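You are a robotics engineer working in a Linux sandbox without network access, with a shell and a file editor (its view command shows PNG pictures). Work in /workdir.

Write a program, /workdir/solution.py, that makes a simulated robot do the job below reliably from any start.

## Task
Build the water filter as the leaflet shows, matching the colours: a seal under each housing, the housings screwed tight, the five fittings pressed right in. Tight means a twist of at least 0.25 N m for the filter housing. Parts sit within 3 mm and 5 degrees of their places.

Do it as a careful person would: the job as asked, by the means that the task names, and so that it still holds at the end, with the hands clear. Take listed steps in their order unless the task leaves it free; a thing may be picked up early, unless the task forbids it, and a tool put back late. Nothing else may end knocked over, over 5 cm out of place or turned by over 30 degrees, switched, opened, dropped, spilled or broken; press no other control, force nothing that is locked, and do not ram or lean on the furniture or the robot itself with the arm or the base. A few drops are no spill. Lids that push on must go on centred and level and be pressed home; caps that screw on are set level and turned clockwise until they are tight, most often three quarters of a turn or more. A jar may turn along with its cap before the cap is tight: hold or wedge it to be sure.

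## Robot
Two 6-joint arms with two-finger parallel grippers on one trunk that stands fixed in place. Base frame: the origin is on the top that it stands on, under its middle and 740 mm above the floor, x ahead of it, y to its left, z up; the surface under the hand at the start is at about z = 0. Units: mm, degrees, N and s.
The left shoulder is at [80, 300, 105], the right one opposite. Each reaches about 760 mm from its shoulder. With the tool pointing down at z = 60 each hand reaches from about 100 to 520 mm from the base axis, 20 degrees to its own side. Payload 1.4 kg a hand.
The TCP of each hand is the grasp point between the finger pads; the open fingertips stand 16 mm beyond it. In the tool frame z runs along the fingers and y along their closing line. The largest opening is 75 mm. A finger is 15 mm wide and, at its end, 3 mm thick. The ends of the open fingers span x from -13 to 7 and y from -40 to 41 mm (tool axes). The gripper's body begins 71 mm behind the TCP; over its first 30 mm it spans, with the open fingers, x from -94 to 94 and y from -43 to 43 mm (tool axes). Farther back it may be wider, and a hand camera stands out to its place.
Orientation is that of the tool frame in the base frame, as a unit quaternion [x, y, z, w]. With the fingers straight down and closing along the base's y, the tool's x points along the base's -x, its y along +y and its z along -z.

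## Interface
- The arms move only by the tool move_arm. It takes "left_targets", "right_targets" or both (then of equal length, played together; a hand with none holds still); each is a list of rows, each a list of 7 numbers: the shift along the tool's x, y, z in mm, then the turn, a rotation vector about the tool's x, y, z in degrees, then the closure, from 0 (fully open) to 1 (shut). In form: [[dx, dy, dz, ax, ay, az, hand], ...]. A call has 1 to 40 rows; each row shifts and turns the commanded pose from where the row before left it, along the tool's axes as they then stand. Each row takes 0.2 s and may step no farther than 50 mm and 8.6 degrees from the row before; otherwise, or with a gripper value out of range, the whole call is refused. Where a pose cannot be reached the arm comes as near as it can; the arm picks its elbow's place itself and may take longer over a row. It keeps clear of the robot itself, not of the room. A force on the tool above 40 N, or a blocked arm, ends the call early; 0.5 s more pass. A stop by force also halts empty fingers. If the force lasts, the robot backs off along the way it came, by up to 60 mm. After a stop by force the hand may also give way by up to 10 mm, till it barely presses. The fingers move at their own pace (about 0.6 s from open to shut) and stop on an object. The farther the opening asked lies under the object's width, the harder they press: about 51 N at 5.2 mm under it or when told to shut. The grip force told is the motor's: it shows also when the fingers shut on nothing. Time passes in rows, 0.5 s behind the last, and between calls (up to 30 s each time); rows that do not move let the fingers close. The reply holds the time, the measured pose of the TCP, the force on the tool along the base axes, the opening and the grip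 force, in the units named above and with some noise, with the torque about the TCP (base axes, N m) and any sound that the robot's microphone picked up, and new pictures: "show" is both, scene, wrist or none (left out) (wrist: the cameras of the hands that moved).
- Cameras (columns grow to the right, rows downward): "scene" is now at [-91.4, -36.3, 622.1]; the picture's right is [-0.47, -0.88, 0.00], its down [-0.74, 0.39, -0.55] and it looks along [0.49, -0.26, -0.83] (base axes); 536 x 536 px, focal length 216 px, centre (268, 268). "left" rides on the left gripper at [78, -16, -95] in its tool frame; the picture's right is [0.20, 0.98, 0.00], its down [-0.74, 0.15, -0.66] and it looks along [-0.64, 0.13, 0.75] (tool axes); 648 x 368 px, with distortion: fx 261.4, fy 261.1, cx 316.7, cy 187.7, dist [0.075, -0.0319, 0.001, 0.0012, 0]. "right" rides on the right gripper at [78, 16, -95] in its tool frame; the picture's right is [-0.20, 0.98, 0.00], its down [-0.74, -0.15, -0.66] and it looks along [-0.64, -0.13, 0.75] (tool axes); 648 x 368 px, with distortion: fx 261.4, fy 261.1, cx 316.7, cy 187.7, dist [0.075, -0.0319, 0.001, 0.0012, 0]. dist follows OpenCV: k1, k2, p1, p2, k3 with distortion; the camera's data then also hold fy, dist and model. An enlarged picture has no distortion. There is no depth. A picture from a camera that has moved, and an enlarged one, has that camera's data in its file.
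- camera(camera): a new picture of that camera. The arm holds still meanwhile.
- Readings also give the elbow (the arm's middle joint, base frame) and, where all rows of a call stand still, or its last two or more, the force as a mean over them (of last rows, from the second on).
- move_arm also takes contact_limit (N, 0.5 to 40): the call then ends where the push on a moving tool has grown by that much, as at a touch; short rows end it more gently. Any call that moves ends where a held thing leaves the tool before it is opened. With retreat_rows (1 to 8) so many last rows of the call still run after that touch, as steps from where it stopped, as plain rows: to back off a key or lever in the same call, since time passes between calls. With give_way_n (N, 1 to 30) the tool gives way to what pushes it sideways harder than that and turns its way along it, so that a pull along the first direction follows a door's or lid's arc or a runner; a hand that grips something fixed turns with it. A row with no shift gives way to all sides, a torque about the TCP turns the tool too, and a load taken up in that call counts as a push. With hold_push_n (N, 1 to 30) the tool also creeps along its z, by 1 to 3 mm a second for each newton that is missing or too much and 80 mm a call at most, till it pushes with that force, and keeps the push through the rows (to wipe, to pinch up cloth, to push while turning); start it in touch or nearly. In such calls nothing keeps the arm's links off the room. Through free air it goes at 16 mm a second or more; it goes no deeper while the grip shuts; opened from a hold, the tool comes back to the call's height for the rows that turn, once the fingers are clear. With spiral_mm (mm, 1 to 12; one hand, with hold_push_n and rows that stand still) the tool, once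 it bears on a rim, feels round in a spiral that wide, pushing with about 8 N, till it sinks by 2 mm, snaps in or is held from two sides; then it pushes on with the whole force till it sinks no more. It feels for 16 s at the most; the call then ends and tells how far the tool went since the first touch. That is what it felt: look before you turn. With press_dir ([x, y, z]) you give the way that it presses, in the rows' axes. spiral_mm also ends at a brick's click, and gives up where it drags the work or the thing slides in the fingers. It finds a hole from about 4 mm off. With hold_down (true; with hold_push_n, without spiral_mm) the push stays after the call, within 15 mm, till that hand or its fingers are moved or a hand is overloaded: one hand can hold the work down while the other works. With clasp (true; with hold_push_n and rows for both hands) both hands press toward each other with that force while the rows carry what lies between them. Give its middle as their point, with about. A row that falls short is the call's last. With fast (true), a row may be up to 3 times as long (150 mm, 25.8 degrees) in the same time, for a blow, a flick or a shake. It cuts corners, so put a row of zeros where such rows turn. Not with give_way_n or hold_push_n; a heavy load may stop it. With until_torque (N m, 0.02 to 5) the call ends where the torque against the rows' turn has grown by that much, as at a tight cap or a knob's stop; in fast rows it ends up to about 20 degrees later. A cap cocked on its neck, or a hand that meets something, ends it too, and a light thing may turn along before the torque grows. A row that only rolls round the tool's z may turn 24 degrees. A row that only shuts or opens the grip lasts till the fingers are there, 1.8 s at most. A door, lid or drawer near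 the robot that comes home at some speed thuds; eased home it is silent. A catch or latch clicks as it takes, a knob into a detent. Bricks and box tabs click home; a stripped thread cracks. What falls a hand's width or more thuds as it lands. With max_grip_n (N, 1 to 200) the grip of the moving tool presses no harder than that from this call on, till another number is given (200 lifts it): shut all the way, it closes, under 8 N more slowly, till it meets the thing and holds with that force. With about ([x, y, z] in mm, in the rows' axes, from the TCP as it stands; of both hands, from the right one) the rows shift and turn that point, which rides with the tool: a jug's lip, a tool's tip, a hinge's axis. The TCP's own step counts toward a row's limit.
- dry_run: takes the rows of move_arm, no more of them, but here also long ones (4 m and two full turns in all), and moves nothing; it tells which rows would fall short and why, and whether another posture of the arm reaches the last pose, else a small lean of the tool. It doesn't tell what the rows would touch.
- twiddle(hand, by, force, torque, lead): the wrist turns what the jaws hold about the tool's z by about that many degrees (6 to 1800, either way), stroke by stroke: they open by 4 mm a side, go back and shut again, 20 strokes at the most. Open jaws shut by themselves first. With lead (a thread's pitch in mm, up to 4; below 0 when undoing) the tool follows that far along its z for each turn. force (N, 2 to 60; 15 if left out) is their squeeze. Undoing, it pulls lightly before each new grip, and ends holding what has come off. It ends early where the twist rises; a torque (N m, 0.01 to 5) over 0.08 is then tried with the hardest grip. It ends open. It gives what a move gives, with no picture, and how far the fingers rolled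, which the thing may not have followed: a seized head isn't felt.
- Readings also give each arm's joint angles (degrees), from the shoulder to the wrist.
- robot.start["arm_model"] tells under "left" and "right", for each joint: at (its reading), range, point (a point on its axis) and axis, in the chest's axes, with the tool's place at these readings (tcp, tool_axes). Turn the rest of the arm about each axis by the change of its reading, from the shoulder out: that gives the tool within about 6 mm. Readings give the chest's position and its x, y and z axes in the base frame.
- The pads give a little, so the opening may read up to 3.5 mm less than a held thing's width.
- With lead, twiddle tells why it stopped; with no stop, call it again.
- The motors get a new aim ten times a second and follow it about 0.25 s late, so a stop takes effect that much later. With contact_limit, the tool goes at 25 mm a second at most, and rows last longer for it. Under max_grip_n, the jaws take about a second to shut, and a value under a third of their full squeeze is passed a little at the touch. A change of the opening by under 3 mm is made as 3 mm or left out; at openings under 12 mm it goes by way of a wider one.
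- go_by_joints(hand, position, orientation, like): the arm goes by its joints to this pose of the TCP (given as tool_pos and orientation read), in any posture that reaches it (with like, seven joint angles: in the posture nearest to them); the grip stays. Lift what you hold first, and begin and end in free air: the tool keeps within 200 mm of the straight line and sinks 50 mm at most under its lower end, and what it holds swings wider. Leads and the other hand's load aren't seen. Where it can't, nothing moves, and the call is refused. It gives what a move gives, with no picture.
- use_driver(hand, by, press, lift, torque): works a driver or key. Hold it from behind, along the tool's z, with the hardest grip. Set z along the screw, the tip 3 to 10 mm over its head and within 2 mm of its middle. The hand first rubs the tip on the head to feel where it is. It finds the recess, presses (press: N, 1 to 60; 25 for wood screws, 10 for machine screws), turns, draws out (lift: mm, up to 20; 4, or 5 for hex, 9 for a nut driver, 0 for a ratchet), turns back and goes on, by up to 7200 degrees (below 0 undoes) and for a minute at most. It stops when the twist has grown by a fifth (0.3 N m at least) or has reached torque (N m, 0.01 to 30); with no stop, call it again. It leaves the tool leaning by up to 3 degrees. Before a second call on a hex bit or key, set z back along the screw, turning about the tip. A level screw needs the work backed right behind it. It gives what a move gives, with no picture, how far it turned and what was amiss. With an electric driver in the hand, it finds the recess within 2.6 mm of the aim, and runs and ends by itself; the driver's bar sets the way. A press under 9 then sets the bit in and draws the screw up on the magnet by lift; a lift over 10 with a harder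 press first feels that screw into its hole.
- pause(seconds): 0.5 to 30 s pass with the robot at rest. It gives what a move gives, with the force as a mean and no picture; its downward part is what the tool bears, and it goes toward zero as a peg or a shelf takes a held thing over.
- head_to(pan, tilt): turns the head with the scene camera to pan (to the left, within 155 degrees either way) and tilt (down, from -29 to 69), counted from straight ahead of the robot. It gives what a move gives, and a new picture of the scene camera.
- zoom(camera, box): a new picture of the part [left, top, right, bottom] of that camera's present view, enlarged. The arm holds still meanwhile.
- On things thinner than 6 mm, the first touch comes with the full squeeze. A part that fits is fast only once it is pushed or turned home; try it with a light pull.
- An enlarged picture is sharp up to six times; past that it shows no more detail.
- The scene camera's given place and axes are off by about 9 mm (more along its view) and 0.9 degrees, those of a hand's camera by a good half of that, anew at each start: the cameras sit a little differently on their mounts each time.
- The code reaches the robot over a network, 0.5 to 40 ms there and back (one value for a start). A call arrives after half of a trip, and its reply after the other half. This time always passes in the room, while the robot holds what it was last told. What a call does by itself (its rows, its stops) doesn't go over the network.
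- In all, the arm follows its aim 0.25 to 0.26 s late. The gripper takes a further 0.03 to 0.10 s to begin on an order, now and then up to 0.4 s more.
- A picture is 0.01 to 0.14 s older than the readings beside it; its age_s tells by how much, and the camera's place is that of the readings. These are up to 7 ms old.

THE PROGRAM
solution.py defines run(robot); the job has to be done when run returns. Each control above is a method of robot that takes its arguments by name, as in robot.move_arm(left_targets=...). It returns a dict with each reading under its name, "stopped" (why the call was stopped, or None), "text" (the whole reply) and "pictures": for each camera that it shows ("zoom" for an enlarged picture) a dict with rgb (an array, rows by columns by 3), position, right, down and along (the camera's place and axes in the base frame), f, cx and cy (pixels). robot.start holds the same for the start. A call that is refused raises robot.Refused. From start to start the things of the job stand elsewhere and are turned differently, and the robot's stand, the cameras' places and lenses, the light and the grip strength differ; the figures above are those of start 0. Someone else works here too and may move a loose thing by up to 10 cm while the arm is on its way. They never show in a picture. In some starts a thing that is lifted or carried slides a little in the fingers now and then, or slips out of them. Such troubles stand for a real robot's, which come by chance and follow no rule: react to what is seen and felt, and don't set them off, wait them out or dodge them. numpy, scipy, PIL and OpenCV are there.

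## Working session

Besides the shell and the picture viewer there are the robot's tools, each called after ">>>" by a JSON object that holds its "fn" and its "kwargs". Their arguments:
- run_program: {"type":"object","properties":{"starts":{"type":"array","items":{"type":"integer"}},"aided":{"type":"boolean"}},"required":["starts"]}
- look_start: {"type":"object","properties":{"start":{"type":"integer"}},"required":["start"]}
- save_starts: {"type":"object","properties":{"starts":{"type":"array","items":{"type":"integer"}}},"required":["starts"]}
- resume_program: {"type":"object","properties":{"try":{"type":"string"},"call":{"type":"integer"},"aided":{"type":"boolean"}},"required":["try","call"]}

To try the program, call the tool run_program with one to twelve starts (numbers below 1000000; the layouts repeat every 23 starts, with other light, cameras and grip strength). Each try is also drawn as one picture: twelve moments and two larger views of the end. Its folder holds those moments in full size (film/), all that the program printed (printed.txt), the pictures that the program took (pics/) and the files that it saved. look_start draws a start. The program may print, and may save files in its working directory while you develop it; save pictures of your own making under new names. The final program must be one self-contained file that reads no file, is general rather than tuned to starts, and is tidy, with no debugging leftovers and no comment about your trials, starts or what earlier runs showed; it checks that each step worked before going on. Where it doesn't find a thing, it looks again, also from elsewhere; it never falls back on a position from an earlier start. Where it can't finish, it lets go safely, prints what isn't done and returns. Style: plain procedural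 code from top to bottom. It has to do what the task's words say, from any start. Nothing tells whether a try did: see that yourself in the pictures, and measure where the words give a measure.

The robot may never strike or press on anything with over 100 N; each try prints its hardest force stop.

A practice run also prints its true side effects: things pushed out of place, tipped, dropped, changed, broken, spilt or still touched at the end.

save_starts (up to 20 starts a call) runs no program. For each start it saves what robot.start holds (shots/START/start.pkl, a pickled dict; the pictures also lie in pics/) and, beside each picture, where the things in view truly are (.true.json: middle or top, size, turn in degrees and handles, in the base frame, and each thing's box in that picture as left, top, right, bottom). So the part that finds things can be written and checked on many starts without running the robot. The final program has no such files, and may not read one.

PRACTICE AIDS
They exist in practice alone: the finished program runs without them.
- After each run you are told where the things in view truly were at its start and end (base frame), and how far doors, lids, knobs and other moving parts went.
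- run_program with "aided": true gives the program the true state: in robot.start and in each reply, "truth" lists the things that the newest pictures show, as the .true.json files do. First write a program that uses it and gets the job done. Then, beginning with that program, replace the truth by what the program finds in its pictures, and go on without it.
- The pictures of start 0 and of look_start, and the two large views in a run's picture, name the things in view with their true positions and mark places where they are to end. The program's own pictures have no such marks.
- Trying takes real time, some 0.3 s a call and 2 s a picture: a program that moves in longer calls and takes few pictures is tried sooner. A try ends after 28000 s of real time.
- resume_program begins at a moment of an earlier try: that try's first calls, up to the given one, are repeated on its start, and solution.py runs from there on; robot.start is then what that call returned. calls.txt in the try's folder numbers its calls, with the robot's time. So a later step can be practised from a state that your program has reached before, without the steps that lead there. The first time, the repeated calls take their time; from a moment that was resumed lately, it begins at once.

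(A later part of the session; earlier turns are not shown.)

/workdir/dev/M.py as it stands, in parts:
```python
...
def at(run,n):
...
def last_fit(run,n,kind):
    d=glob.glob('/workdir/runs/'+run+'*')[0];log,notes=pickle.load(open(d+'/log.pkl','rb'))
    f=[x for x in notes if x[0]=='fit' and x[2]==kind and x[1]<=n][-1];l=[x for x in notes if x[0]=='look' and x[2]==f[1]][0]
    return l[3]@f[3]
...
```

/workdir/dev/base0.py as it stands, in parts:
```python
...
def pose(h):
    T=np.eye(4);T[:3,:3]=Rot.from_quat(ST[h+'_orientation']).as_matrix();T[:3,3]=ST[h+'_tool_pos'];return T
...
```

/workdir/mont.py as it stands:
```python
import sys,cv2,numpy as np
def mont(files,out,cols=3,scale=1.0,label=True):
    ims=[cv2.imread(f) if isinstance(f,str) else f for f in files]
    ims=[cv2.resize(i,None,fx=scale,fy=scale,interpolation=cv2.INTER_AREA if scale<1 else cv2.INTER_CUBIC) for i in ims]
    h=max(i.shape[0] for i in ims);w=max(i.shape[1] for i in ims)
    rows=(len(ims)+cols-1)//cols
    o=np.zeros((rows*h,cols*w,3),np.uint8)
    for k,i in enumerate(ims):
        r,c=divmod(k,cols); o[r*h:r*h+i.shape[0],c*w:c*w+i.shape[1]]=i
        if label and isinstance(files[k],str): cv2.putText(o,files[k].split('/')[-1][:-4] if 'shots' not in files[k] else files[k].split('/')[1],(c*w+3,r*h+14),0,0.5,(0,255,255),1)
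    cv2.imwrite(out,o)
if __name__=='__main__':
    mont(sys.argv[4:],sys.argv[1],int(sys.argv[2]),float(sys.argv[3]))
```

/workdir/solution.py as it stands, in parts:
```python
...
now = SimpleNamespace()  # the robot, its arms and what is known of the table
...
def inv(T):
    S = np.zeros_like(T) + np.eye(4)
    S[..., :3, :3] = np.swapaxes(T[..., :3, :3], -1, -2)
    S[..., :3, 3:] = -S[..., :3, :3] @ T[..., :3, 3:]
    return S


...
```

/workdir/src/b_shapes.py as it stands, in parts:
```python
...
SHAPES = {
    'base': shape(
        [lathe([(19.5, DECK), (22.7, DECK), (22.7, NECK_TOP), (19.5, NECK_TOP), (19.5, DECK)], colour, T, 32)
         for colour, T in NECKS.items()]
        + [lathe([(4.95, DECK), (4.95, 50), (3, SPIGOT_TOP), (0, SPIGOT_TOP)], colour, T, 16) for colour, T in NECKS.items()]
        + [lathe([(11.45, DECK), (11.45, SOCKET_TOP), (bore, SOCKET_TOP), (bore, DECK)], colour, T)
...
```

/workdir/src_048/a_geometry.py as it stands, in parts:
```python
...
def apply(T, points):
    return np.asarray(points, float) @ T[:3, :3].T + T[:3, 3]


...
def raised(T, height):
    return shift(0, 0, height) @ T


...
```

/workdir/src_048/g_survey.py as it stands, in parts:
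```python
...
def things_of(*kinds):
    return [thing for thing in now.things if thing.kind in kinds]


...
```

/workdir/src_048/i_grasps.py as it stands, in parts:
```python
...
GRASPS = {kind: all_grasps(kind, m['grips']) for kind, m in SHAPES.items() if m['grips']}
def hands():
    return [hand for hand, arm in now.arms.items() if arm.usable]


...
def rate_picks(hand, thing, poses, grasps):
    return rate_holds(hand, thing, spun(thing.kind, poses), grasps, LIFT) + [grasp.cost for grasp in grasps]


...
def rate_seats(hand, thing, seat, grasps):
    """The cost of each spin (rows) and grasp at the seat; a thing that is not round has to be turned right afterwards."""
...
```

>>> {"fn": "run_program", "kwargs": {"starts": [47,48,49,50,51,52,53,54,55,56,57,58]}}

```text
start 47: the program ran to its end; ended at 1906 s after 798 calls; force stops 0; side effects: wf block was pushed out of place; picture: runs/048_start47/film.png
truly, at the start (base frame, mm): filter base middle [293.0, -115.0, 27.0], turned -90.0 degrees; seal ring middle [426.0, -28.0, 19.0], turned 90.0 degrees; sediment cartridge middle [80.0, -90.0, 48.0], turned 79.0 degrees; seal ring middle [426.0, -115.0, 19.0], turned 90.0 degrees; carbon cartridge middle [501.0, -214.0, 48.0], turned 77.0 degrees; seal ring middle [426.0, -202.0, 19.0], turned 90.0 degrees; resin cartridge middle [510.0, -76.0, 48.0], turned 26.0 degrees; filter housing middle [281.0, 70.0, 28.0], turned 170.0 degrees; filter housing middle [237.0, 186.0, 53.0], turned 96.0 degrees; filter housing middle [449.0, 120.0, 28.0], turned -97.0 degrees; inlet elbow middle [519.0, -154.0, 8.0], turned 31.0 degrees; drain bung middle [514.0, -5.0, 11.0], turned -12.0 degrees; tap knob middle [623.0, -351.0, 15.0], turned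 110.0 degrees; swan spout middle [242.0, -347.0, 75.0], turned -99.0 degrees; pilot nozzle middle [398.0, 300.0, 38.0], turned 90.0 degrees; flame probe middle [398.0, 258.0, 38.0], turned 90.0 degrees
truly, at the end (base frame, mm): filter base middle [293.0, -113.0, 27.0], turned -91.0 degrees; sediment cartridge middle [325.0, -26.0, 78.0], turned -82.0 degrees; carbon cartridge middle [323.0, -113.0, 78.0], turned -138.0 degrees; resin cartridge middle [322.0, -200.0, 78.0], turned -52.0 degrees; filter housing middle [323.0, -113.0, 88.0], turned 162.0 degrees; filter housing middle [324.0, -26.0, 88.0], turned 65.0 degrees; filter housing middle [322.0, -200.0, 88.0], turned -158.0 degrees; inlet elbow middle [519.0, -154.0, 8.0], turned 31.0 degrees; pressure gauge middle [147.0, -433.0, 17.0], turned 61.0 degrees; drain bung middle [247.0, -112.0, 49.0], turned 139.0 degrees; tap knob middle [623.0, -351.0, 15.0], turned 110.0 degrees; swan spout middle [105.0, -185.0, 8.0], turned 112.0 degrees
the right arm was stopped in row 6 (right hand): the held thing left the tool
the seal has slipped out
the right arm was stopped in row 4 (right hand): the held thing left the tool
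the seal has slipped out
the right arm was stopped in row 7 (right hand): the held thing left the tool
the seal has slipped out
Not done: the gauge at the black seat
 calls 798 cpu 463

start 48: the program ran to its end; ended at 3547 s after 1557 calls; force stops 0; side effects: none; picture: runs/048_start48/film.png
truly, at the start (base frame, mm): filter base middle [293.0, -315.0, 27.0], turned -90.0 degrees; seal ring middle [427.0, -156.0, 19.0], turned 92.0 degrees; sediment cartridge middle [250.0, -124.0, 48.0], turned 71.0 degrees; seal ring middle [429.0, -243.0, 19.0], turned 92.0 degrees; carbon cartridge middle [511.0, -309.0, 48.0], turned -162.0 degrees; seal ring middle [432.0, -330.0, 19.0], turned 92.0 degrees; resin cartridge middle [515.0, -100.0, 48.0], turned -167.0 degrees; filter housing middle [133.0, -130.0, 28.0], turned -65.0 degrees; filter housing middle [286.0, -32.0, 28.0], turned -10.0 degrees; filter housing middle [493.0, -13.0, 28.0], turned 9.0 degrees; inlet elbow middle [198.0, -611.0, 8.0], turned -175.0 degrees; drain bung middle [176.0, -519.0, 11.0], turned 175.0 degrees; tap knob middle [433.0, -598.0, 12.0], turned 39.0 degrees; swan spout middle [288.0, -579.0, 75.0], turned -83.0 degrees; jet manifold middle [430.0, 300.0, 13.0], turned -90.0 degrees; seal board middle [429.0, -243.0, 9.0], turned -88.0 degrees
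truly, at the end (base frame, mm): filter base middle [292.0, -315.0, 27.0], turned -90.0 degrees; seal ring middle [322.0, -314.0, 32.0], turned 60.0 degrees; sediment cartridge middle [322.0, -228.0, 78.0], turned 72.0 degrees; seal ring middle [323.0, -228.0, 33.0], turned 89.0 degrees; carbon cartridge middle [322.0, -314.0, 78.0], turned 139.0 degrees; seal ring middle [322.0, -401.0, 33.0], turned 46.0 degrees; resin cartridge middle [322.0, -402.0, 78.0], turned 37.0 degrees; filter housing middle [322.0, -402.0, 88.0], turned -129.0 degrees; filter housing middle [322.0, -228.0, 88.0], turned 144.0 degrees; filter housing middle [322.0, -315.0, 88.0], turned -167.0 degrees; inlet elbow middle [239.0, -207.0, 54.0], turned -92.0 degrees; pressure gauge middle [246.0, -261.0, 52.0], turned 45.0 degrees; drain bung middle [246.0, -315.0, 50.0], turned 144.0 degrees; tap knob middle [246.0, -369.0, 52.0], turned -165.0 degrees; swan spout middle [219.0, -423.0, 102.0], turned -89.0 degrees
the housing has caught on the cartridge
the housing has to be brought in anew
the left arm was stopped in row 21 (left hand): the arm was blocked
the bung is not pressed home
the elbow cannot be brought to its place
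the elbow cannot be brought to its place
 calls 1557 cpu 541

start 49: the program ran to its end; ended at 2714 s after 1287 calls; force stops 0; side effects: none; picture: runs/048_start49/film.png
truly, at the start (base frame, mm): filter base middle [293.0, -165.0, 27.0], turned -90.0 degrees; seal ring middle [417.0, -74.0, 19.0], turned 89.0 degrees; sediment cartridge middle [160.0, -147.0, 48.0], turned -81.0 degrees; seal ring middle [414.0, -161.0, 19.0], turned 89.0 degrees; carbon cartridge middle [406.0, -3.0, 48.0], turned -75.0 degrees; seal ring middle [412.0, -248.0, 19.0], turned 89.0 degrees; resin cartridge middle [487.0, 49.0, 48.0], turned 32.0 degrees; filter housing middle [226.0, 73.0, 28.0], turned -140.0 degrees; filter housing middle [354.0, 91.0, 53.0], turned 104.0 degrees; filter housing middle [491.0, 158.0, 28.0], turned 145.0 degrees; inlet elbow middle [285.0, -457.0, 8.0], turned 59.0 degrees; drain bung middle [350.0, -469.0, 11.0], turned -59.0 degrees; tap knob middle [396.0, -312.0, 15.0], turned -93.0 degrees; spark plug middle [398.0, 292.0, 38.0], turned 90.0 degrees; pilot nozzle middle [398.0, 250.0, 38.0], turned 90.0 degrees; probe block middle [398.0, 250.0, 12.0], turned -90.0 degrees
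truly, at the end (base frame, mm): filter base middle [292.0, -165.0, 27.0], turned -90.0 degrees; sediment cartridge middle [322.0, -78.0, 78.0], turned -48.0 degrees; seal ring middle [322.0, -253.0, 32.0], turned -173.0 degrees; carbon cartridge middle [323.0, -165.0, 78.0], turned -94.0 degrees; resin cartridge middle [322.0, -252.0, 78.0], turned 11.0 degrees; filter housing middle [322.0, -165.0, 88.0], turned 12.0 degrees; filter housing middle [322.0, -78.0, 88.0], turned 86.0 degrees; filter housing middle [323.0, -252.0, 88.0], turned -105.0 degrees; inlet elbow middle [238.0, -57.0, 54.0], turned -91.0 degrees; pressure gauge middle [246.0, -112.0, 52.0], turned -100.0 degrees; drain bung middle [246.0, -166.0, 49.0], turned -110.0 degrees; tap knob middle [246.0, -219.0, 52.0], turned 135.0 degrees; swan spout middle [218.0, -274.0, 101.0], turned -89.0 degrees
the yellow has slid in the fingers
the yellow has to be brought in anew
the right arm was stopped in row 6 (right hand): the arm was blocked (hand on something outside)
the fingers missed the elbow
the fingers missed the elbow
the elbow cannot be brought to its place
 calls 1287 cpu 368

start 50: the program ran to its end; ended at 1050 s after 492 calls; force stops 0; side effects: none; picture: runs/048_start50/film.png
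truly, at the start (base frame, mm): filter base middle [284.0, -103.0, 27.0], turned 89.0 degrees; seal ring middle [418.0, -38.0, 19.0], turned 89.0 degrees; sediment cartridge middle [545.0, 181.0, 48.0], turned -142.0 degrees; seal ring middle [416.0, -125.0, 19.0], turned 89.0 degrees; carbon cartridge middle [499.0, -107.0, 48.0], turned 161.0 degrees; seal ring middle [415.0, -212.0, 19.0], turned 89.0 degrees; resin cartridge middle [150.0, -27.0, 48.0], turned -9.0 degrees; filter housing middle [148.0, 107.0, 28.0], turned 104.0 degrees; filter housing middle [328.0, 110.0, 28.0], turned -114.0 degrees; filter housing middle [445.0, 140.0, 28.0], turned -94.0 degrees; inlet elbow middle [505.0, -200.0, 8.0], turned 85.0 degrees; pressure gauge middle [431.0, -371.0, 19.0], turned -4.0 degrees; drain bung middle [424.0, -299.0, 11.0], turned 35.0 degrees; swan spout middle [133.0, -378.0, 75.0], turned -84.0 degrees; pilot nozzle middle [398.0, 300.0, 38.0], turned 90.0 degrees; flame probe middle [398.0, 258.0, 38.0], turned 90.0 degrees
truly, at the end (base frame, mm): filter base middle [284.0, -103.0, 27.0], turned 89.0 degrees; seal ring middle [254.0, -103.0, 33.0], turned -71.0 degrees; sediment cartridge middle [545.0, 181.0, 48.0], turned -142.0 degrees; seal ring middle [255.0, -15.0, 33.0], turned -97.0 degrees; carbon cartridge middle [499.0, -107.0, 48.0], turned 161.0 degrees; seal ring middle [254.0, -103.0, 38.0], turned -120.0 degrees; resin cartridge middle [150.0, -27.0, 48.0], turned -9.0 degrees; filter housing middle [148.0, 107.0, 28.0], turned 104.0 degrees; filter housing middle [328.0, 110.0, 28.0], turned -114.0 degrees; filter housing middle [445.0, 140.0, 28.0], turned -94.0 degrees; inlet elbow middle [505.0, -200.0, 8.0], turned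 85.0 degrees; pressure gauge middle [431.0, -371.0, 19.0], turned -4.0 degrees; drain bung middle [424.0, -299.0, 11.0], turned 35.0 degrees; tap knob middle [222.0, -411.0, 15.0], turned 2.0 degrees; swan spout middle [133.0, -378.0, 75.0], turned -84.0 degrees
the right arm was stopped in row 18 (right hand): the held thing left the tool
the seal has slipped out
the right arm was stopped in row 3 (right hand): the held thing left the tool
the seal does not sit right
something is in the way of the seal
the seal has to be brought in anew
Not done: the seal at the black seat
 calls 492 cpu 145

start 51: the program ran to its end; ended at 3464 s after 1664 calls; force stops 0; side effects: none; picture: runs/048_start51/film.png
truly, at the start (base frame, mm): filter base middle [302.0, -221.0, 27.0], turned -89.0 degrees; seal ring middle [423.0, -127.0, 19.0], turned 90.0 degrees; sediment cartridge middle [432.0, -39.0, 48.0], turned 92.0 degrees; seal ring middle [424.0, -214.0, 19.0], turned 90.0 degrees; carbon cartridge middle [500.0, -153.0, 48.0], turned 125.0 degrees; seal ring middle [425.0, -301.0, 19.0], turned 90.0 degrees; resin cartridge middle [280.0, 93.0, 48.0], turned 108.0 degrees; filter housing middle [145.0, 2.0, 28.0], turned -35.0 degrees; filter housing middle [277.0, 0.0, 53.0], turned 99.0 degrees; filter housing middle [412.0, 86.0, 28.0], turned -4.0 degrees; inlet elbow middle [362.0, -510.0, 8.0], turned -51.0 degrees; pressure gauge middle [485.0, -396.0, 19.0], turned 123.0 degrees; drain bung middle [134.0, -187.0, 11.0], turned -53.0 degrees; tap knob middle [506.0, -222.0, 15.0], turned -31.0 degrees; swan spout middle [124.0, -494.0, 75.0], turned -83.0 degrees; spark plug middle [398.0, 242.0, 38.0], turned 90.0 degrees
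truly, at the end (base frame, mm): filter base middle [301.0, -222.0, 27.0], turned -89.0 degrees; sediment cartridge middle [330.0, -134.0, 78.0], turned -8.0 degrees; seal ring middle [330.0, -135.0, 32.0], turned 114.0 degrees; carbon cartridge middle [331.0, -221.0, 78.0], turned -113.0 degrees; resin cartridge middle [332.0, -308.0, 78.0], turned 3.0 degrees; filter housing middle [331.0, -221.0, 88.0], turned -95.0 degrees; filter housing middle [330.0, -134.0, 88.0], turned 109.0 degrees; filter housing middle [332.0, -308.0, 88.0], turned -152.0 degrees; inlet elbow middle [510.0, 142.0, 8.0], turned -29.0 degrees; pressure gauge middle [255.0, -168.0, 52.0], turned 172.0 degrees; drain bung middle [255.0, -222.0, 49.0], turned 116.0 degrees; tap knob middle [529.0, -284.0, 15.0], turned -175.0 degrees; swan spout middle [124.0, -494.0, 75.0], turned -83.0 degrees
the right arm was stopped in row 5 (right hand): the held thing left the tool
the seal has slipped out
the housing has slid in the fingers
the housing has to be brought in anew
the housing has slid in the fingers
the housing has to be brought in anew
Not done: the elbow at the blue seat
 calls 1664 cpu 542

start 52: the program ran to its end; ended at 2185 s after 980 calls; force stops 0; side effects: none; picture: runs/048_start52/film.png
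truly, at the start (base frame, mm): filter base middle [300.0, -82.0, 27.0], turned -92.0 degrees; seal ring middle [432.0, -42.0, 19.0], turned 88.0 degrees; sediment cartridge middle [176.0, -150.0, 48.0], turned 89.0 degrees; seal ring middle [430.0, -129.0, 19.0], turned 88.0 degrees; carbon cartridge middle [137.0, 150.0, 48.0], turned 60.0 degrees; seal ring middle [428.0, -216.0, 19.0], turned 88.0 degrees; resin cartridge middle [163.0, -215.0, 48.0], turned 52.0 degrees; filter housing middle [157.0, 34.0, 53.0], turned 96.0 degrees; filter housing middle [299.0, 161.0, 28.0], turned 63.0 degrees; filter housing middle [479.0, 109.0, 28.0], turned -146.0 degrees; inlet elbow middle [512.0, -207.0, 8.0], turned 10.0 degrees; drain bung middle [584.0, -369.0, 11.0], turned -78.0 degrees; tap knob middle [487.0, -332.0, 15.0], turned 71.0 degrees; swan spout middle [213.0, -375.0, 75.0], turned -83.0 degrees; pilot nozzle middle [398.0, 300.0, 38.0], turned 90.0 degrees; flame probe middle [398.0, 258.0, 38.0], turned 90.0 degrees
truly, at the end (base frame, mm): filter base middle [300.0, -82.0, 27.0], turned -92.0 degrees; seal ring middle [333.0, 5.0, 32.0], turned 80.0 degrees; sediment cartridge middle [332.0, 5.0, 78.0], turned 104.0 degrees; seal ring middle [330.0, -83.0, 32.0], turned 87.0 degrees; carbon cartridge middle [330.0, -82.0, 78.0], turned 21.0 degrees; resin cartridge middle [328.0, -170.0, 78.0], turned -18.0 degrees; filter housing middle [333.0, 4.0, 88.0], turned 60.0 degrees; filter housing middle [330.0, -83.0, 88.0], turned 16.0 degrees; filter housing middle [328.0, -170.0, 88.0], turned 154.0 degrees; inlet elbow middle [250.0, 28.0, 54.0], turned -94.0 degrees; pressure gauge middle [256.0, -26.0, 52.0], turned 35.0 degrees; drain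 bung middle [254.0, -80.0, 49.0], turned -153.0 degrees; tap knob middle [253.0, -134.0, 52.0], turned 147.0 degrees; swan spout middle [224.0, -188.0, 101.0], turned -91.0 degrees
the housing has caught on the cartridge
the housing has to be brought in anew
 calls 980 cpu 313

start 53: the program ran to its end; ended at 3494 s after 1651 calls; force stops 0; side effects: none; picture: runs/048_start53/film.png
truly, at the start (base frame, mm): filter base middle [290.0, -123.0, 27.0], turned -89.0 degrees; seal ring middle [468.0, 9.0, 19.0], turned 90.0 degrees; sediment cartridge middle [151.0, -32.0, 48.0], turned -78.0 degrees; seal ring middle [468.0, -78.0, 19.0], turned 90.0 degrees; carbon cartridge middle [89.0, -5.0, 48.0], turned 149.0 degrees; seal ring middle [469.0, -165.0, 19.0], turned 90.0 degrees; resin cartridge middle [330.0, 87.0, 48.0], turned 114.0 degrees; filter housing middle [154.0, 157.0, 28.0], turned 16.0 degrees; filter housing middle [292.0, 187.0, 28.0], turned 175.0 degrees; filter housing middle [425.0, 132.0, 28.0], turned -90.0 degrees; inlet elbow middle [486.0, -290.0, 8.0], turned -68.0 degrees; pressure gauge middle [532.0, -360.0, 19.0], turned -109.0 degrees; drain bung middle [126.0, -217.0, 11.0], turned 13.0 degrees; tap knob middle [311.0, -418.0, 15.0], turned -7.0 degrees; swan spout middle [232.0, -358.0, 75.0], turned -92.0 degrees; pilot nozzle middle [398.0, 300.0, 38.0], turned 90.0 degrees
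truly, at the end (base frame, mm): filter base middle [290.0, -123.0, 27.0], turned -89.0 degrees; sediment cartridge middle [317.0, -36.0, 78.0], turned -36.0 degrees; seal ring middle [317.0, -36.0, 32.0], turned 59.0 degrees; carbon cartridge middle [320.0, -122.0, 78.0], turned 87.0 degrees; seal ring middle [320.0, -122.0, 32.0], turned -62.0 degrees; resin cartridge middle [321.0, -210.0, 78.0], turned 50.0 degrees; filter housing middle [320.0, -123.0, 88.0], turned 59.0 degrees; filter housing middle [321.0, -210.0, 88.0], turned -144.0 degrees; filter housing middle [318.0, -36.0, 88.0], turned 172.0 degrees; inlet elbow middle [234.0, -16.0, 54.0], turned -90.0 degrees; pressure gauge middle [242.0, -70.0, 52.0], turned -73.0 degrees; drain bung middle [244.0, -124.0, 49.0], turned 158.0 degrees; tap knob middle [245.0, -178.0, 52.0], turned -175.0 degrees; swan spout middle [218.0, -232.0, 102.0], turned -90.0 degrees
the housing has slid in the fingers
the housing has to be brought in anew
the left arm could not reach a place
the elbow is not in its socket
the elbow cannot be brought to its place
the elbow cannot be brought to its place
 calls 1651 cpu 589

start 54: the program ran to its end; ended at 2782 s after 1261 calls; force stops 0; side effects: none; picture: runs/048_start54/film.png
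truly, at the start (base frame, mm): filter base middle [218.0, -122.0, 27.0], turned 100.0 degrees; seal ring middle [416.0, -32.0, 19.0], turned 87.0 degrees; sediment cartridge middle [286.0, 68.0, 48.0], turned -26.0 degrees; seal ring middle [411.0, -118.0, 19.0], turned 87.0 degrees; carbon cartridge middle [376.0, 60.0, 48.0], turned 9.0 degrees; seal ring middle [406.0, -205.0, 19.0], turned 87.0 degrees; resin cartridge middle [464.0, 203.0, 48.0], turned 88.0 degrees; filter housing middle [197.0, 192.0, 28.0], turned 10.0 degrees; filter housing middle [313.0, 169.0, 28.0], turned -119.0 degrees; filter housing middle [450.0, 110.0, 53.0], turned 93.0 degrees; inlet elbow middle [510.0, -409.0, 8.0], turned -46.0 degrees; pressure gauge middle [358.0, -422.0, 19.0], turned 69.0 degrees; drain bung middle [341.0, -170.0, 11.0], turned 72.0 degrees; tap knob middle [425.0, -421.0, 15.0], turned 11.0 degrees; swan spout middle [258.0, -360.0, 75.0], turned -90.0 degrees; pilot nozzle middle [398.0, 300.0, 38.0], turned 90.0 degrees
truly, at the end (base frame, mm): filter base middle [218.0, -122.0, 27.0], turned 100.0 degrees; seal ring middle [204.0, -212.0, 32.0], turned -153.0 degrees; sediment cartridge middle [203.0, -212.0, 78.0], turned 7.0 degrees; carbon cartridge middle [188.0, -127.0, 78.0], turned -8.0 degrees; resin cartridge middle [173.0, -41.0, 78.0], turned -18.0 degrees; filter housing middle [203.0, -213.0, 88.0], turned 35.0 degrees; filter housing middle [188.0, -127.0, 88.0], turned -96.0 degrees; filter housing middle [173.0, -41.0, 88.0], turned -15.0 degrees; inlet elbow middle [289.0, -219.0, 54.0], turned 99.0 degrees; pressure gauge middle [272.0, -167.0, 52.0], turned 32.0 degrees; drain bung middle [263.0, -114.0, 49.0], turned 30.0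 degrees; tap knob middle [254.0, -61.0, 52.0], turned -48.0 degrees; swan spout middle [271.0, -2.0, 101.0], turned 101.0 degrees
the right arm could not reach a place
the right arm could not reach a place
the right arm could not reach a place
the right arm could not reach a place
the right arm could not reach a place
the right arm could not reach a place
 calls 1261 cpu 389

start 55: the program ran to its end; ended at 3312 s after 1605 calls; force stops 0; side effects: none; picture: runs/048_start55/film.png
truly, at the start (base frame, mm): filter base middle [293.0, -165.0, 27.0], turned -90.0 degrees; seal ring middle [426.0, -78.0, 19.0], turned 90.0 degrees; sediment cartridge middle [502.0, 168.0, 48.0], turned 16.0 degrees; seal ring middle [426.0, -165.0, 19.0], turned 90.0 degrees; carbon cartridge middle [478.0, 18.0, 48.0], turned -82.0 degrees; seal ring middle [426.0, -252.0, 19.0], turned 90.0 degrees; resin cartridge middle [135.0, -63.0, 48.0], turned 61.0 degrees; filter housing middle [246.0, 99.0, 28.0], turned 23.0 degrees; filter housing middle [412.0, 10.0, 28.0], turned 90.0 degrees; filter housing middle [428.0, 109.0, 53.0], turned 100.0 degrees; inlet elbow middle [207.0, -339.0, 8.0], turned -61.0 degrees; pressure gauge middle [493.0, -314.0, 19.0], turned -64.0 degrees; drain bung middle [514.0, -150.0, 11.0], turned -80.0 degrees; tap knob middle [505.0, -236.0, 15.0], turned 68.0 degrees; swan spout middle [276.0, -427.0, 75.0], turned -99.0 degrees; spark plug middle [398.0, 292.0, 38.0], turned 90.0 degrees
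truly, at the end (base frame, mm): filter base middle [293.0, -165.0, 27.0], turned -90.0 degrees; seal ring middle [323.0, -79.0, 32.0], turned 156.0 degrees; sediment cartridge middle [323.0, -78.0, 78.0], turned -10.0 degrees; seal ring middle [323.0, -251.0, 32.0], turned 54.0 degrees; carbon cartridge middle [323.0, -165.0, 78.0], turned -107.0 degrees; seal ring middle [324.0, -165.0, 32.0], turned 125.0 degrees; resin cartridge middle [323.0, -251.0, 78.0], turned 43.0 degrees; filter housing middle [324.0, -252.0, 88.0], turned -83.0 degrees; filter housing middle [323.0, -165.0, 88.0], turned 169.0 degrees; filter housing middle [323.0, -78.0, 88.0], turned 14.0 degrees; inlet elbow middle [225.0, 38.0, 8.0], turned 134.0 degrees; pressure gauge middle [247.0, -111.0, 52.0], turned -30.0 degrees; drain bung middle [247.0, -169.0, 64.0], turned 66.0 degrees; tap knob middle [505.0, -236.0, 15.0], turned 68.0 degrees; swan spout middle [276.0, -427.0, 75.0], turned -99.0 degrees
the right arm was stopped in row 11 (right hand): the held thing left the tool
the seal has slipped out
the left arm was stopped in row 29 (left hand): the held thing left the tool
the housing has slipped out
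the bung is not pressed home
the left arm was stopped in row 4 (left hand): the arm was blocked
Not done: the elbow at the blue seat
 calls 1605 cpu 502

start 56: the program ran to its end; ended at 2463 s after 773 calls; force stops 0; side effects: none; picture: runs/048_start56/film.png
truly, at the start (base frame, mm): filter base middle [307.0, -318.0, 27.0], turned -91.0 degrees; seal ring middle [447.0, -247.0, 19.0], turned 88.0 degrees; sediment cartridge middle [127.0, -211.0, 48.0], turned -133.0 degrees; seal ring middle [444.0, -334.0, 19.0], turned 88.0 degrees; carbon cartridge middle [190.0, -273.0, 48.0], turned 178.0 degrees; seal ring middle [441.0, -420.0, 19.0], turned 88.0 degrees; resin cartridge middle [316.0, -138.0, 48.0], turned -44.0 degrees; filter housing middle [124.0, -78.0, 28.0], turned -121.0 degrees; filter housing middle [295.0, -21.0, 28.0], turned -12.0 degrees; filter housing middle [474.0, -24.0, 28.0], turned -7.0 degrees; inlet elbow middle [362.0, -621.0, 8.0], turned 164.0 degrees; pressure gauge middle [536.0, -610.0, 19.0], turned -98.0 degrees; drain bung middle [156.0, -506.0, 11.0], turned -8.0 degrees; tap knob middle [192.0, -452.0, 15.0], turned -51.0 degrees; swan spout middle [258.0, -560.0, 75.0], turned -90.0 degrees; jet manifold middle [430.0, 300.0, 13.0], turned -90.0 degrees
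truly, at the end (base frame, mm): filter base middle [307.0, -318.0, 27.0], turned -91.0 degrees; seal ring middle [340.0, -232.0, 32.0], turned 17.0 degrees; sediment cartridge middle [339.0, -232.0, 78.0], turned 104.0 degrees; seal ring middle [336.0, -405.0, 32.0], turned 57.0 degrees; carbon cartridge middle [337.0, -319.0, 78.0], turned -178.0 degrees; seal ring middle [338.0, -319.0, 32.0], turned -30.0 degrees; resin cartridge middle [335.0, -406.0, 78.0], turned -96.0 degrees; filter housing middle [336.0, -406.0, 88.0], turned 176.0 degrees; filter housing middle [339.0, -232.0, 88.0], turned 139.0 degrees; filter housing middle [337.0, -319.0, 88.0], turned 157.0 degrees; inlet elbow middle [362.0, -621.0, 8.0], turned 164.0 degrees; drain bung middle [261.0, -318.0, 49.0], turned 27.0 degrees; tap knob middle [192.0, -452.0, 15.0], turned -51.0 degrees; swan spout middle [258.0, -560.0, 75.0], turned -90.0 degrees
the fingers missed the gauge
no gauge is to be found
no gauge is to be found
the gauge cannot be reached
the gauge cannot be reached
the gauge cannot be reached
Not done: the gauge at the black seat
 calls 773 cpu 1172

start 57: the program ran to its end; ended at 2443 s after 1232 calls; force stops 0; side effects: none; picture: runs/048_start57/film.png
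truly, at the start (base frame, mm): filter base middle [273.0, -119.0, 27.0], turned 86.0 degrees; seal ring middle [421.0, -11.0, 19.0], turned 90.0 degrees; sediment cartridge middle [141.0, -137.0, 48.0], turned -39.0 degrees; seal ring middle [421.0, -98.0, 19.0], turned 90.0 degrees; carbon cartridge middle [461.0, 101.0, 48.0], turned 177.0 degrees; seal ring middle [421.0, -185.0, 19.0], turned 90.0 degrees; resin cartridge middle [501.0, -54.0, 48.0], turned 35.0 degrees; filter housing middle [109.0, 77.0, 28.0], turned 64.0 degrees; filter housing middle [257.0, 160.0, 53.0], turned 115.0 degrees; filter housing middle [365.0, 129.0, 28.0], turned 110.0 degrees; inlet elbow middle [392.0, -412.0, 8.0], turned 39.0 degrees; pressure gauge middle [500.0, -272.0, 19.0], turned -32.0 degrees; drain bung middle [498.0, -179.0, 11.0], turned 47.0 degrees; tap knob middle [559.0, -389.0, 15.0], turned 50.0 degrees; swan spout middle [258.0, -360.0, 75.0], turned -90.0 degrees; pilot nozzle middle [398.0, 300.0, 38.0], turned 90.0 degrees
truly, at the end (base frame, mm): filter base middle [273.0, -119.0, 27.0], turned 85.0 degrees; seal ring middle [235.0, -203.0, 32.0], turned -53.0 degrees; sediment cartridge middle [237.0, -203.0, 78.0], turned -172.0 degrees; carbon cartridge middle [242.0, -116.0, 78.0], turned 85.0 degrees; seal ring middle [243.0, -116.0, 32.0], turned 145.0 degrees; resin cartridge middle [250.0, -30.0, 78.0], turned -60.0 degrees; filter housing middle [243.0, -116.0, 88.0], turned 165.0 degrees; filter housing middle [250.0, -30.0, 88.0], turned 107.0 degrees; filter housing middle [236.0, -203.0, 88.0], turned -132.0 degrees; inlet elbow middle [318.0, -231.0, 54.0], turned 85.0 degrees; pressure gauge middle [314.0, -176.0, 52.0], turned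 96.0 degrees; drain bung middle [319.0, -122.0, 49.0], turned -16.0 degrees; tap knob middle [323.0, -68.0, 52.0], turned -66.0 degrees; swan spout middle [355.0, -16.0, 101.0], turned 86.0 degrees
the right arm was stopped in row 10 (right hand): the held thing left the tool
the seal has slipped out
the elbow cannot be brought to its place
the elbow cannot be brought to its place
the elbow cannot be brought to its place
the elbow cannot be brought to its place
 calls 1232 cpu 308

start 58: the program ran to its end; ended at 2459 s after 1091 calls; force stops 2, the hardest at 40 N; side effects: none; picture: runs/048_start58/film.png
truly, at the start (base frame, mm): filter base middle [298.0, -150.0, 27.0], turned -93.0 degrees; seal ring middle [426.0, -78.0, 19.0], turned 90.0 degrees; sediment cartridge middle [506.0, 73.0, 48.0], turned 111.0 degrees; seal ring middle [426.0, -165.0, 19.0], turned 90.0 degrees; carbon cartridge middle [265.0, 59.0, 48.0], turned 130.0 degrees; seal ring middle [426.0, -252.0, 19.0], turned 90.0 degrees; resin cartridge middle [112.0, -155.0, 48.0], turned 12.0 degrees; filter housing middle [126.0, -33.0, 28.0], turned 165.0 degrees; filter housing middle [430.0, 46.0, 28.0], turned 95.0 degrees; filter housing middle [544.0, 155.0, 28.0], turned -162.0 degrees; inlet elbow middle [426.0, -429.0, 8.0], turned 69.0 degrees; pressure gauge middle [495.0, -274.0, 19.0], turned -99.0 degrees; drain bung middle [190.0, -197.0, 11.0], turned 71.0 degrees; tap knob middle [503.0, -179.0, 15.0], turned -128.0 degrees; swan spout middle [256.0, -432.0, 75.0], turned -78.0 degrees; spark plug middle [398.0, 292.0, 38.0], turned 90.0 degrees
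truly, at the end (base frame, mm): filter base middle [298.0, -151.0, 27.0], turned -93.0 degrees; sediment cartridge middle [332.0, -66.0, 78.0], turned 83.0 degrees; carbon cartridge middle [328.0, -152.0, 78.0], turned -131.0 degrees; resin cartridge middle [323.0, -239.0, 78.0], turned -30.0 degrees; filter housing middle [323.0, -239.0, 88.0], turned -134.0 degrees; filter housing middle [328.0, -152.0, 88.0], turned -150.0 degrees; filter housing middle [332.0, -65.0, 88.0], turned 171.0 degrees; inlet elbow middle [94.0, 89.0, 8.0], turned -139.0 degrees; pressure gauge middle [255.0, -94.0, 52.0], turned -79.0 degrees; drain bung middle [252.0, -148.0, 49.0], turned 139.0 degrees; tap knob middle [503.0, -179.0, 15.0], turned -128.0 degrees; swan spout middle [256.0, -432.0, 75.0], turned -78.0 degrees
the right hand did not get to its place
the right arm was stopped in row 8 (right hand): the force on the tool passed its limit at 40 N (the readings are from after the stop)
the right arm was stopped in row 9 (right hand): the held thing left the tool
the seal has slipped out
the right hand did not get to its place
the right arm was stopped in row 26 (right hand): the arm was blocked
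Not done: the elbow at the blue seat
 calls 1089 cpu 487
```

```bash
cd /workdir && for s in 47 48 49 50 51 52 53 54 55 56 57 58; do echo "== $s $(grep -c Setback runs/048_start$s/trace.txt)"; grep Setback runs/048_start$s/trace.txt | sed 's/Setback: //; s/in row [0-9]* ([a-z ]*)//' | cut -c1-70 | sort | uniq -c | sort -rn | awk '{$1=$1};1' | paste -sd';' | cut -c1-900; done
```

```text
== 47 27
18 the gauge cannot be reached;3 the seal has slipped out;3 the right arm was stopped : the held thing left the tool;1 there is no clear way;1 the gauge has slipped out;1 giving up on the gauge
== 48 9
4 the elbow cannot be brought to its place;1 the left arm was stopped : the arm was blocked;1 the housing has to be brought in anew;1 the housing has caught on the cartridge;1 the fingers missed the knob;1 the bung is not pressed home
== 49 9
2 the fingers missed the elbow;2 the elbow cannot be brought to its place;1 the yellow has to be brought in anew;1 the yellow has slid in the fingers;1 the right arm was stopped : the arm was blocked (hand on something out;1 the elbow has to be brought in anew;1 the elbow does not go in
== 50 28
5 the seal has to be brought in anew;5 the seal did not come along;5 the fingers missed the seal;5 something is in the way of the seal;3 the seal does not sit right;2 the right arm was stopped : the held thing left the tool;1 the seal has slipped out;1 the left arm could not reach a place;1 giving up on the seal
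== 51 16
9 the elbow cannot be brought to its place;2 the housing has to be brought in anew;2 the housing has slid in the fingers;1 too long;1 the seal has slipped out;1 the right arm was stopped : the held thing left the tool
== 52 2
1 the housing has to be brought in anew;1 the housing has caught on the cartridge
== 53 11
7 the elbow cannot be brought to its place;1 the left arm could not reach a place;1 the housing has to be brought in anew;1 the housing has slid in the fingers;1 the elbow is not in its socket
== 54 15
11 the right arm could not reach a place;2 the elbow has to be brought in anew;2 the elbow does not go in
== 55 19
7 the elbow cannot be brought to its place;4 the bung is not pressed home;3 the left arm was stopped : the arm was blocked;1 too long;1 the seal has slipped out;1 the right arm was stopped : the held thing left the tool;1 the left arm was stopped : the held thing left the tool;1 the housing has slipped out
== 56 21
17 the gauge cannot be reached;2 no gauge is to be found;1 the fingers missed the gauge;1 giving up on the gauge
== 57 7
4 the elbow cannot be brought to its place;1 the seal has slipped out;1 the right arm was stopped : the held thing left the tool;1 the left arm was stopped : the arm was blocked
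== 58 30
9 the right hand did not get to its place;6 the right arm was stopped : the arm was blocked;3 the right arm was stopped : the arm was blocked (forearm on something;2 the right arm was stopped : the force on the tool passed its limit at;2 the right arm was stopped : the arm was blocked (hand on something out;2 the fingers missed the elbow;2 the elbow cannot be brought to its place;1 the seal has slipped out;1 the right arm was stopped : the held thing left the tool;1 giving up on the elbow;1 a place is out of reach
```

```bash
cd /workdir && n=$(grep -n "done gauge" runs/048_start57/trace.txt | cut -d: -f1); tail -n +$n runs/048_start57/trace.txt | grep -E "PLAN|LAY|SEAT|Setback|==|seen" | head -70 | cut -c1-170
```

```text
== 693 done gauge cpu 103 t 1377
PLAN 694 elbow 47.0 right [ 387.8 -412.4    8.9] relay odd [-0.5 -0.8  0.3] [34.2 16.6  3.7] [  0   0 -40]
  seen 698 elbow 0.79 0.96 [ 391.4 -412.5    6.2] [ 3.6 -0.1 -2.7] [ 0.7 -0.8 -0. ] -2.5
PLAN 699 elbow 47.3 right [ 391.4 -412.5    8.7] relay odd [-0.5 -0.9  0.2] [33.6 18.4  7.4] [  0   0 -40]
  seen 701 elbow 0.76 0.94 [ 390.4 -412.3    6. ] [-1.   0.2 -2.7] [ 0.6 -0.8 -0. ] -3.1
  LAY 706 27.5 [190.1  53.9   8.9] [0.8 0.6 0. ]
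  seen 712 elbow 0.80 0.98 [202.3  68.7  12.3] [-3.8  1.8  3.4] [ 1.   0.2 -0. ] 3.2
PLAN 713 elbow 25.2 right [202.3  68.7   9. ] relay  [-1.   0.   0.2] [30.5 -7.6  4.6] [  0   0 -28]
  seen 716 elbow 0.91 0.96 [201.5  70.3  11.1] [-0.8  1.6  2.1] [ 1.   0.2 -0. ] 1.9
PLAN 717 elbow 25.4 right [201.5  70.3   9.2] relay  [-1.   0.   0.2] [30.5 -7.6  7.1] [  0   0 -28]
  seen 719 elbow 0.93 0.98 [202.1  69.7  11.6] [ 0.6 -0.6  2.4] [ 1.   0.2 -0. ] 2.4
  LAY 725 24.8 [154.   58.7   8.9] [0.7 0.7 0. ]
  seen 731 elbow 0.93 0.99 [167.1  76.4  10.4] [-0.6  2.5  1.5] [ 0.7  0.8 -0. ] 1.7
PLAN 732 elbow 28.8 left [167.1  76.4   8.7] relay  [-1.  0.  0.] [31.  -7.6 10. ] [  0   0 -28]
  seen 738 elbow 0.95 0.99 [166.   74.5  10. ] [-1.1 -1.9  1.2] [ 0.7  0.7 -0. ] 0.8
PLAN 739 elbow 28.9 right [166.   74.5   9.1] relay  [-1.   0.   0.2] [30.5 -7.6  7.1] [  0   0 -28]
  seen 743 elbow 0.89 0.98 [167.2  76.1  10.5] [1.2 1.6 1.4] [ 0.7  0.8 -0. ] 1.8
  LAY 748 28.2 [198.9  67.    8.9] [0.7 0.7 0. ]
  seen 754 elbow 0.89 0.98 [213.   83.8  10.1] [-0.1  2.   1.2] [ 0.7  0.7 -0. ] 1.3
PLAN 755 elbow 30.6 left [213.   83.8   8.8] relay  [-1.  0.  0.] [31.  -7.6 10. ] [  0   0 -28]
  seen 758 elbow 0.91 0.99 [213.6  81.8   9.3] [ 0.6 -2.   0.5] [ 0.7  0.7 -0. ] 0.1
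PLAN 759 elbow 30.8 left [213.6  81.8   9.2] relay  [-1.  0.  0.] [31.  -7.6 12.5] [  0   0 -28]
  seen 761 elbow 0.95 0.99 [213.4  81.9   9.9] [-0.2  0.1  0.7] [ 0.7  0.7 -0. ] 0.7
  LAY 767 31.7 [218.7 113.1   8.9] [-0.9 -0.4  0. ]
  seen 773 elbow 0.95 0.96 [200.4 103.7  10.4] [ 0.3 -0.8  1.5] [-0.9 -0.4  0. ] 1.7
PLAN 774 elbow 30.6 right [200.4 103.7   8.7] relay  [ 1.  0. -0.] [-31.    7.6  10. ] [  0   0 -28]
  seen 778 elbow 1.00 0.98 [200.  104.9  11.5] [-0.4  1.2  2.7] [-0.9 -0.4  0. ] 2.6
PLAN 779 elbow 30.8 right [200.  104.9   8.9] relay  [ 1.  0. -0.] [-31.    7.6  12.5] [  0   0 -28]
  seen 781 elbow 1.03 1.00 [198.5 104.8  11.7] [-1.5 -0.   2.9] [-0.9 -0.4  0. ] 2.8
  LAY 786 35.2 [229.1  97.2   8.9] [-1.  -0.2  0. ]
  seen 792 elbow 0.99 0.98 [209.6  90.9  12. ] [ 0.5 -1.9  3.1] [-1.  -0.2  0. ] 3.2
Setback: the elbow cannot be brought to its place
PLAN 794 elbow 30.8 left [209.6  90.9   8.8] relay  [ 1.  0. -0.] [-31.    7.6  12.5] [  0   0 -28]
  seen 798 elbow 1.00 0.98 [211.  91.   9.] [1.4 0.1 0.2] [-1.  -0.2  0. ] 0.1
  LAY 803 38.7 [193.   94.8   8.9] [0.9 0.4 0. ]
  seen 809 elbow 1.00 0.98 [211.  105.9  10.5] [-0.5  2.4  1.6] [0.9 0.4 0. ] 1.8
PLAN 810 elbow 30.6 left [211.  105.9   8.7] relay  [ 1.  0. -0.] [-31.    7.6  10. ] [  0   0 -28]
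  seen 814 elbow 1.01 0.99 [211.  105.3  10.1] [-0.1 -0.6  1.4] [0.9 0.4 0. ] 1.3
PLAN 815 elbow 30.8 left [211.  105.3   8.8] relay  [ 1.  0. -0.] [-31.    7.6  12.5] [  0   0 -28]
  seen 817 elbow 1.00 0.99 [211.2 105.3  10.6] [ 0.2 -0.   1.8] [0.9 0.4 0. ] 1.8
  LAY 823 42.2 [226.3 101.    8.9] [0.9 0.5 0. ]
  seen 829 elbow 0.98 0.99 [245.9 114.2   9.9] [2.  2.7 1. ] [0.9 0.5 0. ] 1.2
PLAN 830 elbow 30.6 left [245.9 114.2   8.7] relay  [ 1.  0. -0.] [-31.    7.6  10. ] [  0   0 -28]
  seen 834 elbow 1.02 0.99 [245.8 114.7   9.7] [-0.1  0.5  1. ] [0.9 0.5 0. ] 0.9
PLAN 835 elbow 30.8 left [245.8 114.7   8.8] relay  [-1.  0.  0.] [31.  -7.6 12.5] [  0   0 -28]
  seen 837 elbow 0.94 0.98 [244.5 115.3   9. ] [-1.3  0.6  0.2] [ 0.9  0.5 -0. ] -0.2
  LAY 842 45.8 [195.9 101.5   8.9] [0.9 0.3 0. ]
  seen 848 elbow 0.97 0.98 [212.5 108.9   9.8] [-2.7  0.5  0.9] [ 0.9  0.3 -0. ] 0.5
PLAN 849 elbow 30.8 left [212.5 108.9   9.3] relay  [-1.  0.  0.] [31.  -7.6 12.5] [  0   0 -28]
  seen 853 elbow 0.93 0.99 [212.9 109.    9.1] [ 0.5  0.1 -0.2] [ 0.9  0.3 -0. ] 0.1
  LAY 859 49.2 [222.6 135.1   8.9] [-0.8 -0.6  0. ]
  seen 865 elbow 0.94 0.98 [205.2 122.9   9.7] [-0.4 -0.8  0.8] [-0.8 -0.6 -0. ] 1.0
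PLAN 866 elbow 30.6 left [205.2 122.9   8.7] relay  [-1.  0.  0.] [31.  -7.6 10. ] [  0   0 -28]
  seen 870 elbow 0.95 0.98 [205.2 121.8   9.9] [-0.  -1.2  1.2] [-0.8 -0.6  0. ] 1.2
PLAN 871 elbow 30.8 left [205.2 121.8   8.7] relay  [ 1.  0. -0.] [-31.    7.6  12.5] [  0   0 -28]
  seen 873 elbow 1.00 0.99 [204.6 122.9   8.9] [-0.6  1.2  0.2] [-0.8 -0.6  0. ] 0.0
  LAY 878 52.8 [155.5 110.1   8.9] [0.9 0.3 0. ]
  seen 884 elbow 0.97 0.98 [173.9 118.2  11.2] [-0.9  1.3  2.3] [1.  0.3 0. ] 2.5
Setback: the elbow cannot be brought to its place
PLAN 886 elbow 30.6 left [173.9 118.2   8.7] relay  [-1.  0.  0.] [31.  -7.6 10. ] [  0   0 -28]
  seen 889 elbow 0.90 0.99 [173.7 119.1   9. ] [-0.2  0.9  0.2] [ 0.9  0.3 -0. ] -0.1
PLAN 890 elbow 30.8 left [173.7 119.1   9.1] relay  [-1.  0.  0.] [31.  -7.6 12.5] [  0   0 -28]
  seen 892 elbow 0.94 0.99 [173.2 118.9  10.5] [-0.5 -0.2  1.4] [ 0.9  0.3 -0. ] 1.3
  LAY 897 56.2 [173.1 144.4   8.9] [1.  0.1 0. ]
  seen 903 elbow 0.95 0.95 [191.3 150.   10.2] [-2.2  3.4  1.3] [ 1.   0.1 -0. ] 1.1
PLAN 904 elbow 30.8 left [191.3 150.    9.1] relay  [-1.  0.  0.] [31.  -7.6 12.5] [  0   0 -28]
  seen 908 elbow 0.99 0.97 [192.  150.   10.3] [0.7 0.  1.2] [ 1.   0.1 -0. ] 1.1
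  LAY 914 59.8 [161.7  96.5   8.9] [1.  0.3 0. ]
  seen 920 elbow 0.93 0.97 [179.2 101.4  11.8] [-2.2 -0.7  2.9] [ 1.   0.3 -0. ] 2.3
PLAN 921 elbow 30.8 left [179.2 101.4   9.5] relay  [-1.  0.  0.] [31.  -7.6 12.5] [  0   0 -28]
```

```bash
cd /workdir && cat > /tmp/t.py <<'EOF'
exec(open('/workdir/dev/M.py').read())
run='048_start57'
at(run,693);seat=now.seats[0];print(seat.kind);th=things_of('elbow')[0];grasps=GRASPS['elbow']
seats={h:rate_seats(h,th,seat,grasps).min(0) for h in hands()}
for h in hands():
    k=np.argsort(seats[h])[:8];print(h,[(round(seats[h][g],1),inv(grasps[g].tool)[:3,2].round(1).tolist(),inv(grasps[g].tool)[:3,1].round(1).tolist()) for g in k])
for n in (712,731,754,773,792,809):
    th.pose=last_fit(run,n,'elbow');th.pose=raised(th.pose,-apply(th.pose,SHAPES['elbow']['fine'])[:,2].min())
    print(n,th.pose[:3,2],th.pose[:3,0])
    for h in hands():
        c=rate_picks(h,th,th.pose,grasps).min(0);g=(c+seats[h]).argmin();print('  ',h,c[g].round(1),seats[h][g].round(1),inv(grasps[g].tool)[:3,2].round(1),inv(grasps[g].tool)[:3,3].round(1))
EOF
python /tmp/t.py; n=$(grep -n "done gauge" runs/048_start57/trace.txt | cut -d: -f1); tail -n +$n runs/048_start57/trace.txt | grep -E "PLAN|LAY|SEAT|Setback|==" | sed -n '56,70p' | cut -c1-170
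```

```text
elbow
right [(np.float64(1.0), [-0.0, 0.0, -1.0], [-0.0, -1.0, 0.0]), (np.float64(1.0), [-0.0, 0.0, -1.0], [-0.0, -1.0, 0.0]), (np.float64(1.0), [-0.0, 0.0, -1.0], [-0.0, -1.0, 0.0]), (np.float64(1.2), [0.2, 0.0, -1.0], [-0.0, -1.0, -0.0]), (np.float64(1.2), [0.2, 0.0, -1.0], [-0.0, -1.0, -0.0]), (np.float64(1.3), [0.2, 0.0, -1.0], [-0.0, -1.0, -0.0]), (np.float64(2.2), [0.2, 0.0, -1.0], [1.0, -0.0, 0.2]), (np.float64(2.3), [-0.0, 0.0, -1.0], [1.0, -0.0, -0.0])]
left [(np.float64(10.2), [-0.6, 0.0, -0.8], [-0.0, -1.0, 0.0]), (np.float64(10.2), [-0.6, 0.0, -0.8], [-0.0, -1.0, 0.0]), (np.float64(10.3), [-0.7, 0.0, -0.7], [-0.0, -1.0, 0.0]), (np.float64(10.4), [-0.6, 0.0, -0.8], [-0.0, -1.0, 0.0]), (np.float64(10.5), [-0.7, 0.0, -0.7], [-0.0, -1.0, 0.0]), (np.float64(11.7), [-0.7, 0.0, -0.7], [-0.0, -1.0, 0.0]), (np.float64(11.9), [-0.6, 0.0, -0.8], [-0.8, 0.0, 0.6]), (np.float64(12.1), [-0.8, 0.0, -0.6], [-0.0, -1.0, 0.0])]
712 [ 0.98  0.21 -0.02] [0.01 0.04 1.  ]
   right inf inf [-0.9  0.   0.5] [26.8  7.6 -9.5]
   left 0.8 53.5 [-0.9  0.  -0.3] [29.1 -7.6 23.1]
731 [ 0.65  0.76 -0.  ] [-0.03  0.03  1.  ]
   right inf inf [-0.9  0.   0.5] [26.8  7.6 -9.5]
   left 0.8 53.5 [-0.9  0.  -0.3] [29.1 -7.6 23.1]
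754 [ 0.68  0.73 -0.01] [-0.03  0.04  1.  ]
   right inf inf [-0.9  0.   0.5] [26.8  7.6 -9.5]
   left 0.8 53.5 [-0.9  0.  -0.3] [29.1 -7.6 23.1]
773 [-0.91 -0.42  0.  ] [ 0.03 -0.05  1.  ]
   right inf inf [-0.9  0.   0.5] [26.8  7.6 -9.5]
   left 0.8 53.5 [-0.9  0.  -0.3] [29.1 -7.6 23.1]
792 [-0.98 -0.2   0.01] [ 0.02 -0.07  1.  ]
   right inf inf [-0.9  0.   0.5] [26.8  7.6 -9.5]
   left 0.8 53.5 [-0.9  0.  -0.3] [29.1 -7.6 23.1]
809 [0.91 0.41 0.  ] [-0.02  0.05  1.  ]
   right inf inf [-0.9  0.   0.5] [26.8  7.6 -9.5]
   left 0.8 53.5 [-0.9  0.  -0.3] [29.1 -7.6 23.1]
Setback: the elbow cannot be brought to its place
PLAN 1065 elbow 18.5 left [526.2 221.    9.1]   [-0.9  0.  -0.5] [26.8 -7.6 28. ] [  0   0 -28]
SEAT 1074 elbow 17.9 330
== 1074 held elbow cpu 270 t 2119
Setback: the left arm was stopped in row 5 (left hand): the arm was blocked
== 1097 mounted elbow cpu 275 t 2170
== 1125 done elbow cpu 278 t 2220
PLAN 1126 spout 7.3 right [ 287.6 -356.6   33. ]   [ 0.3  0.  -1. ] [-14.5   0.   57.1] [-26.3   0.   -9.5]
SEAT 1136 spout 4.9 45
== 1136 held spout cpu 282 t 2244
== 1153 mounted spout cpu 285 t 2281
== 1166 done spout cpu 287 t 2305
PLAN 1167 knob 27.5 right [ 559.8 -383.6   15.3] relay odd [ 0.9 -0.4 -0.3] [-20.9  10.9  17.7] [  0   0 -40]
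  LAY 1176 11.4 [ 515.2 -204.9    2.5] [-0.4  0.8  0.5]
PLAN 1183 knob 6.2 right [ 509.7 -184.5   11.6]   [-0.8  0.  -0.6] [21.4  0.  25. ] [  0   0 -38]
```

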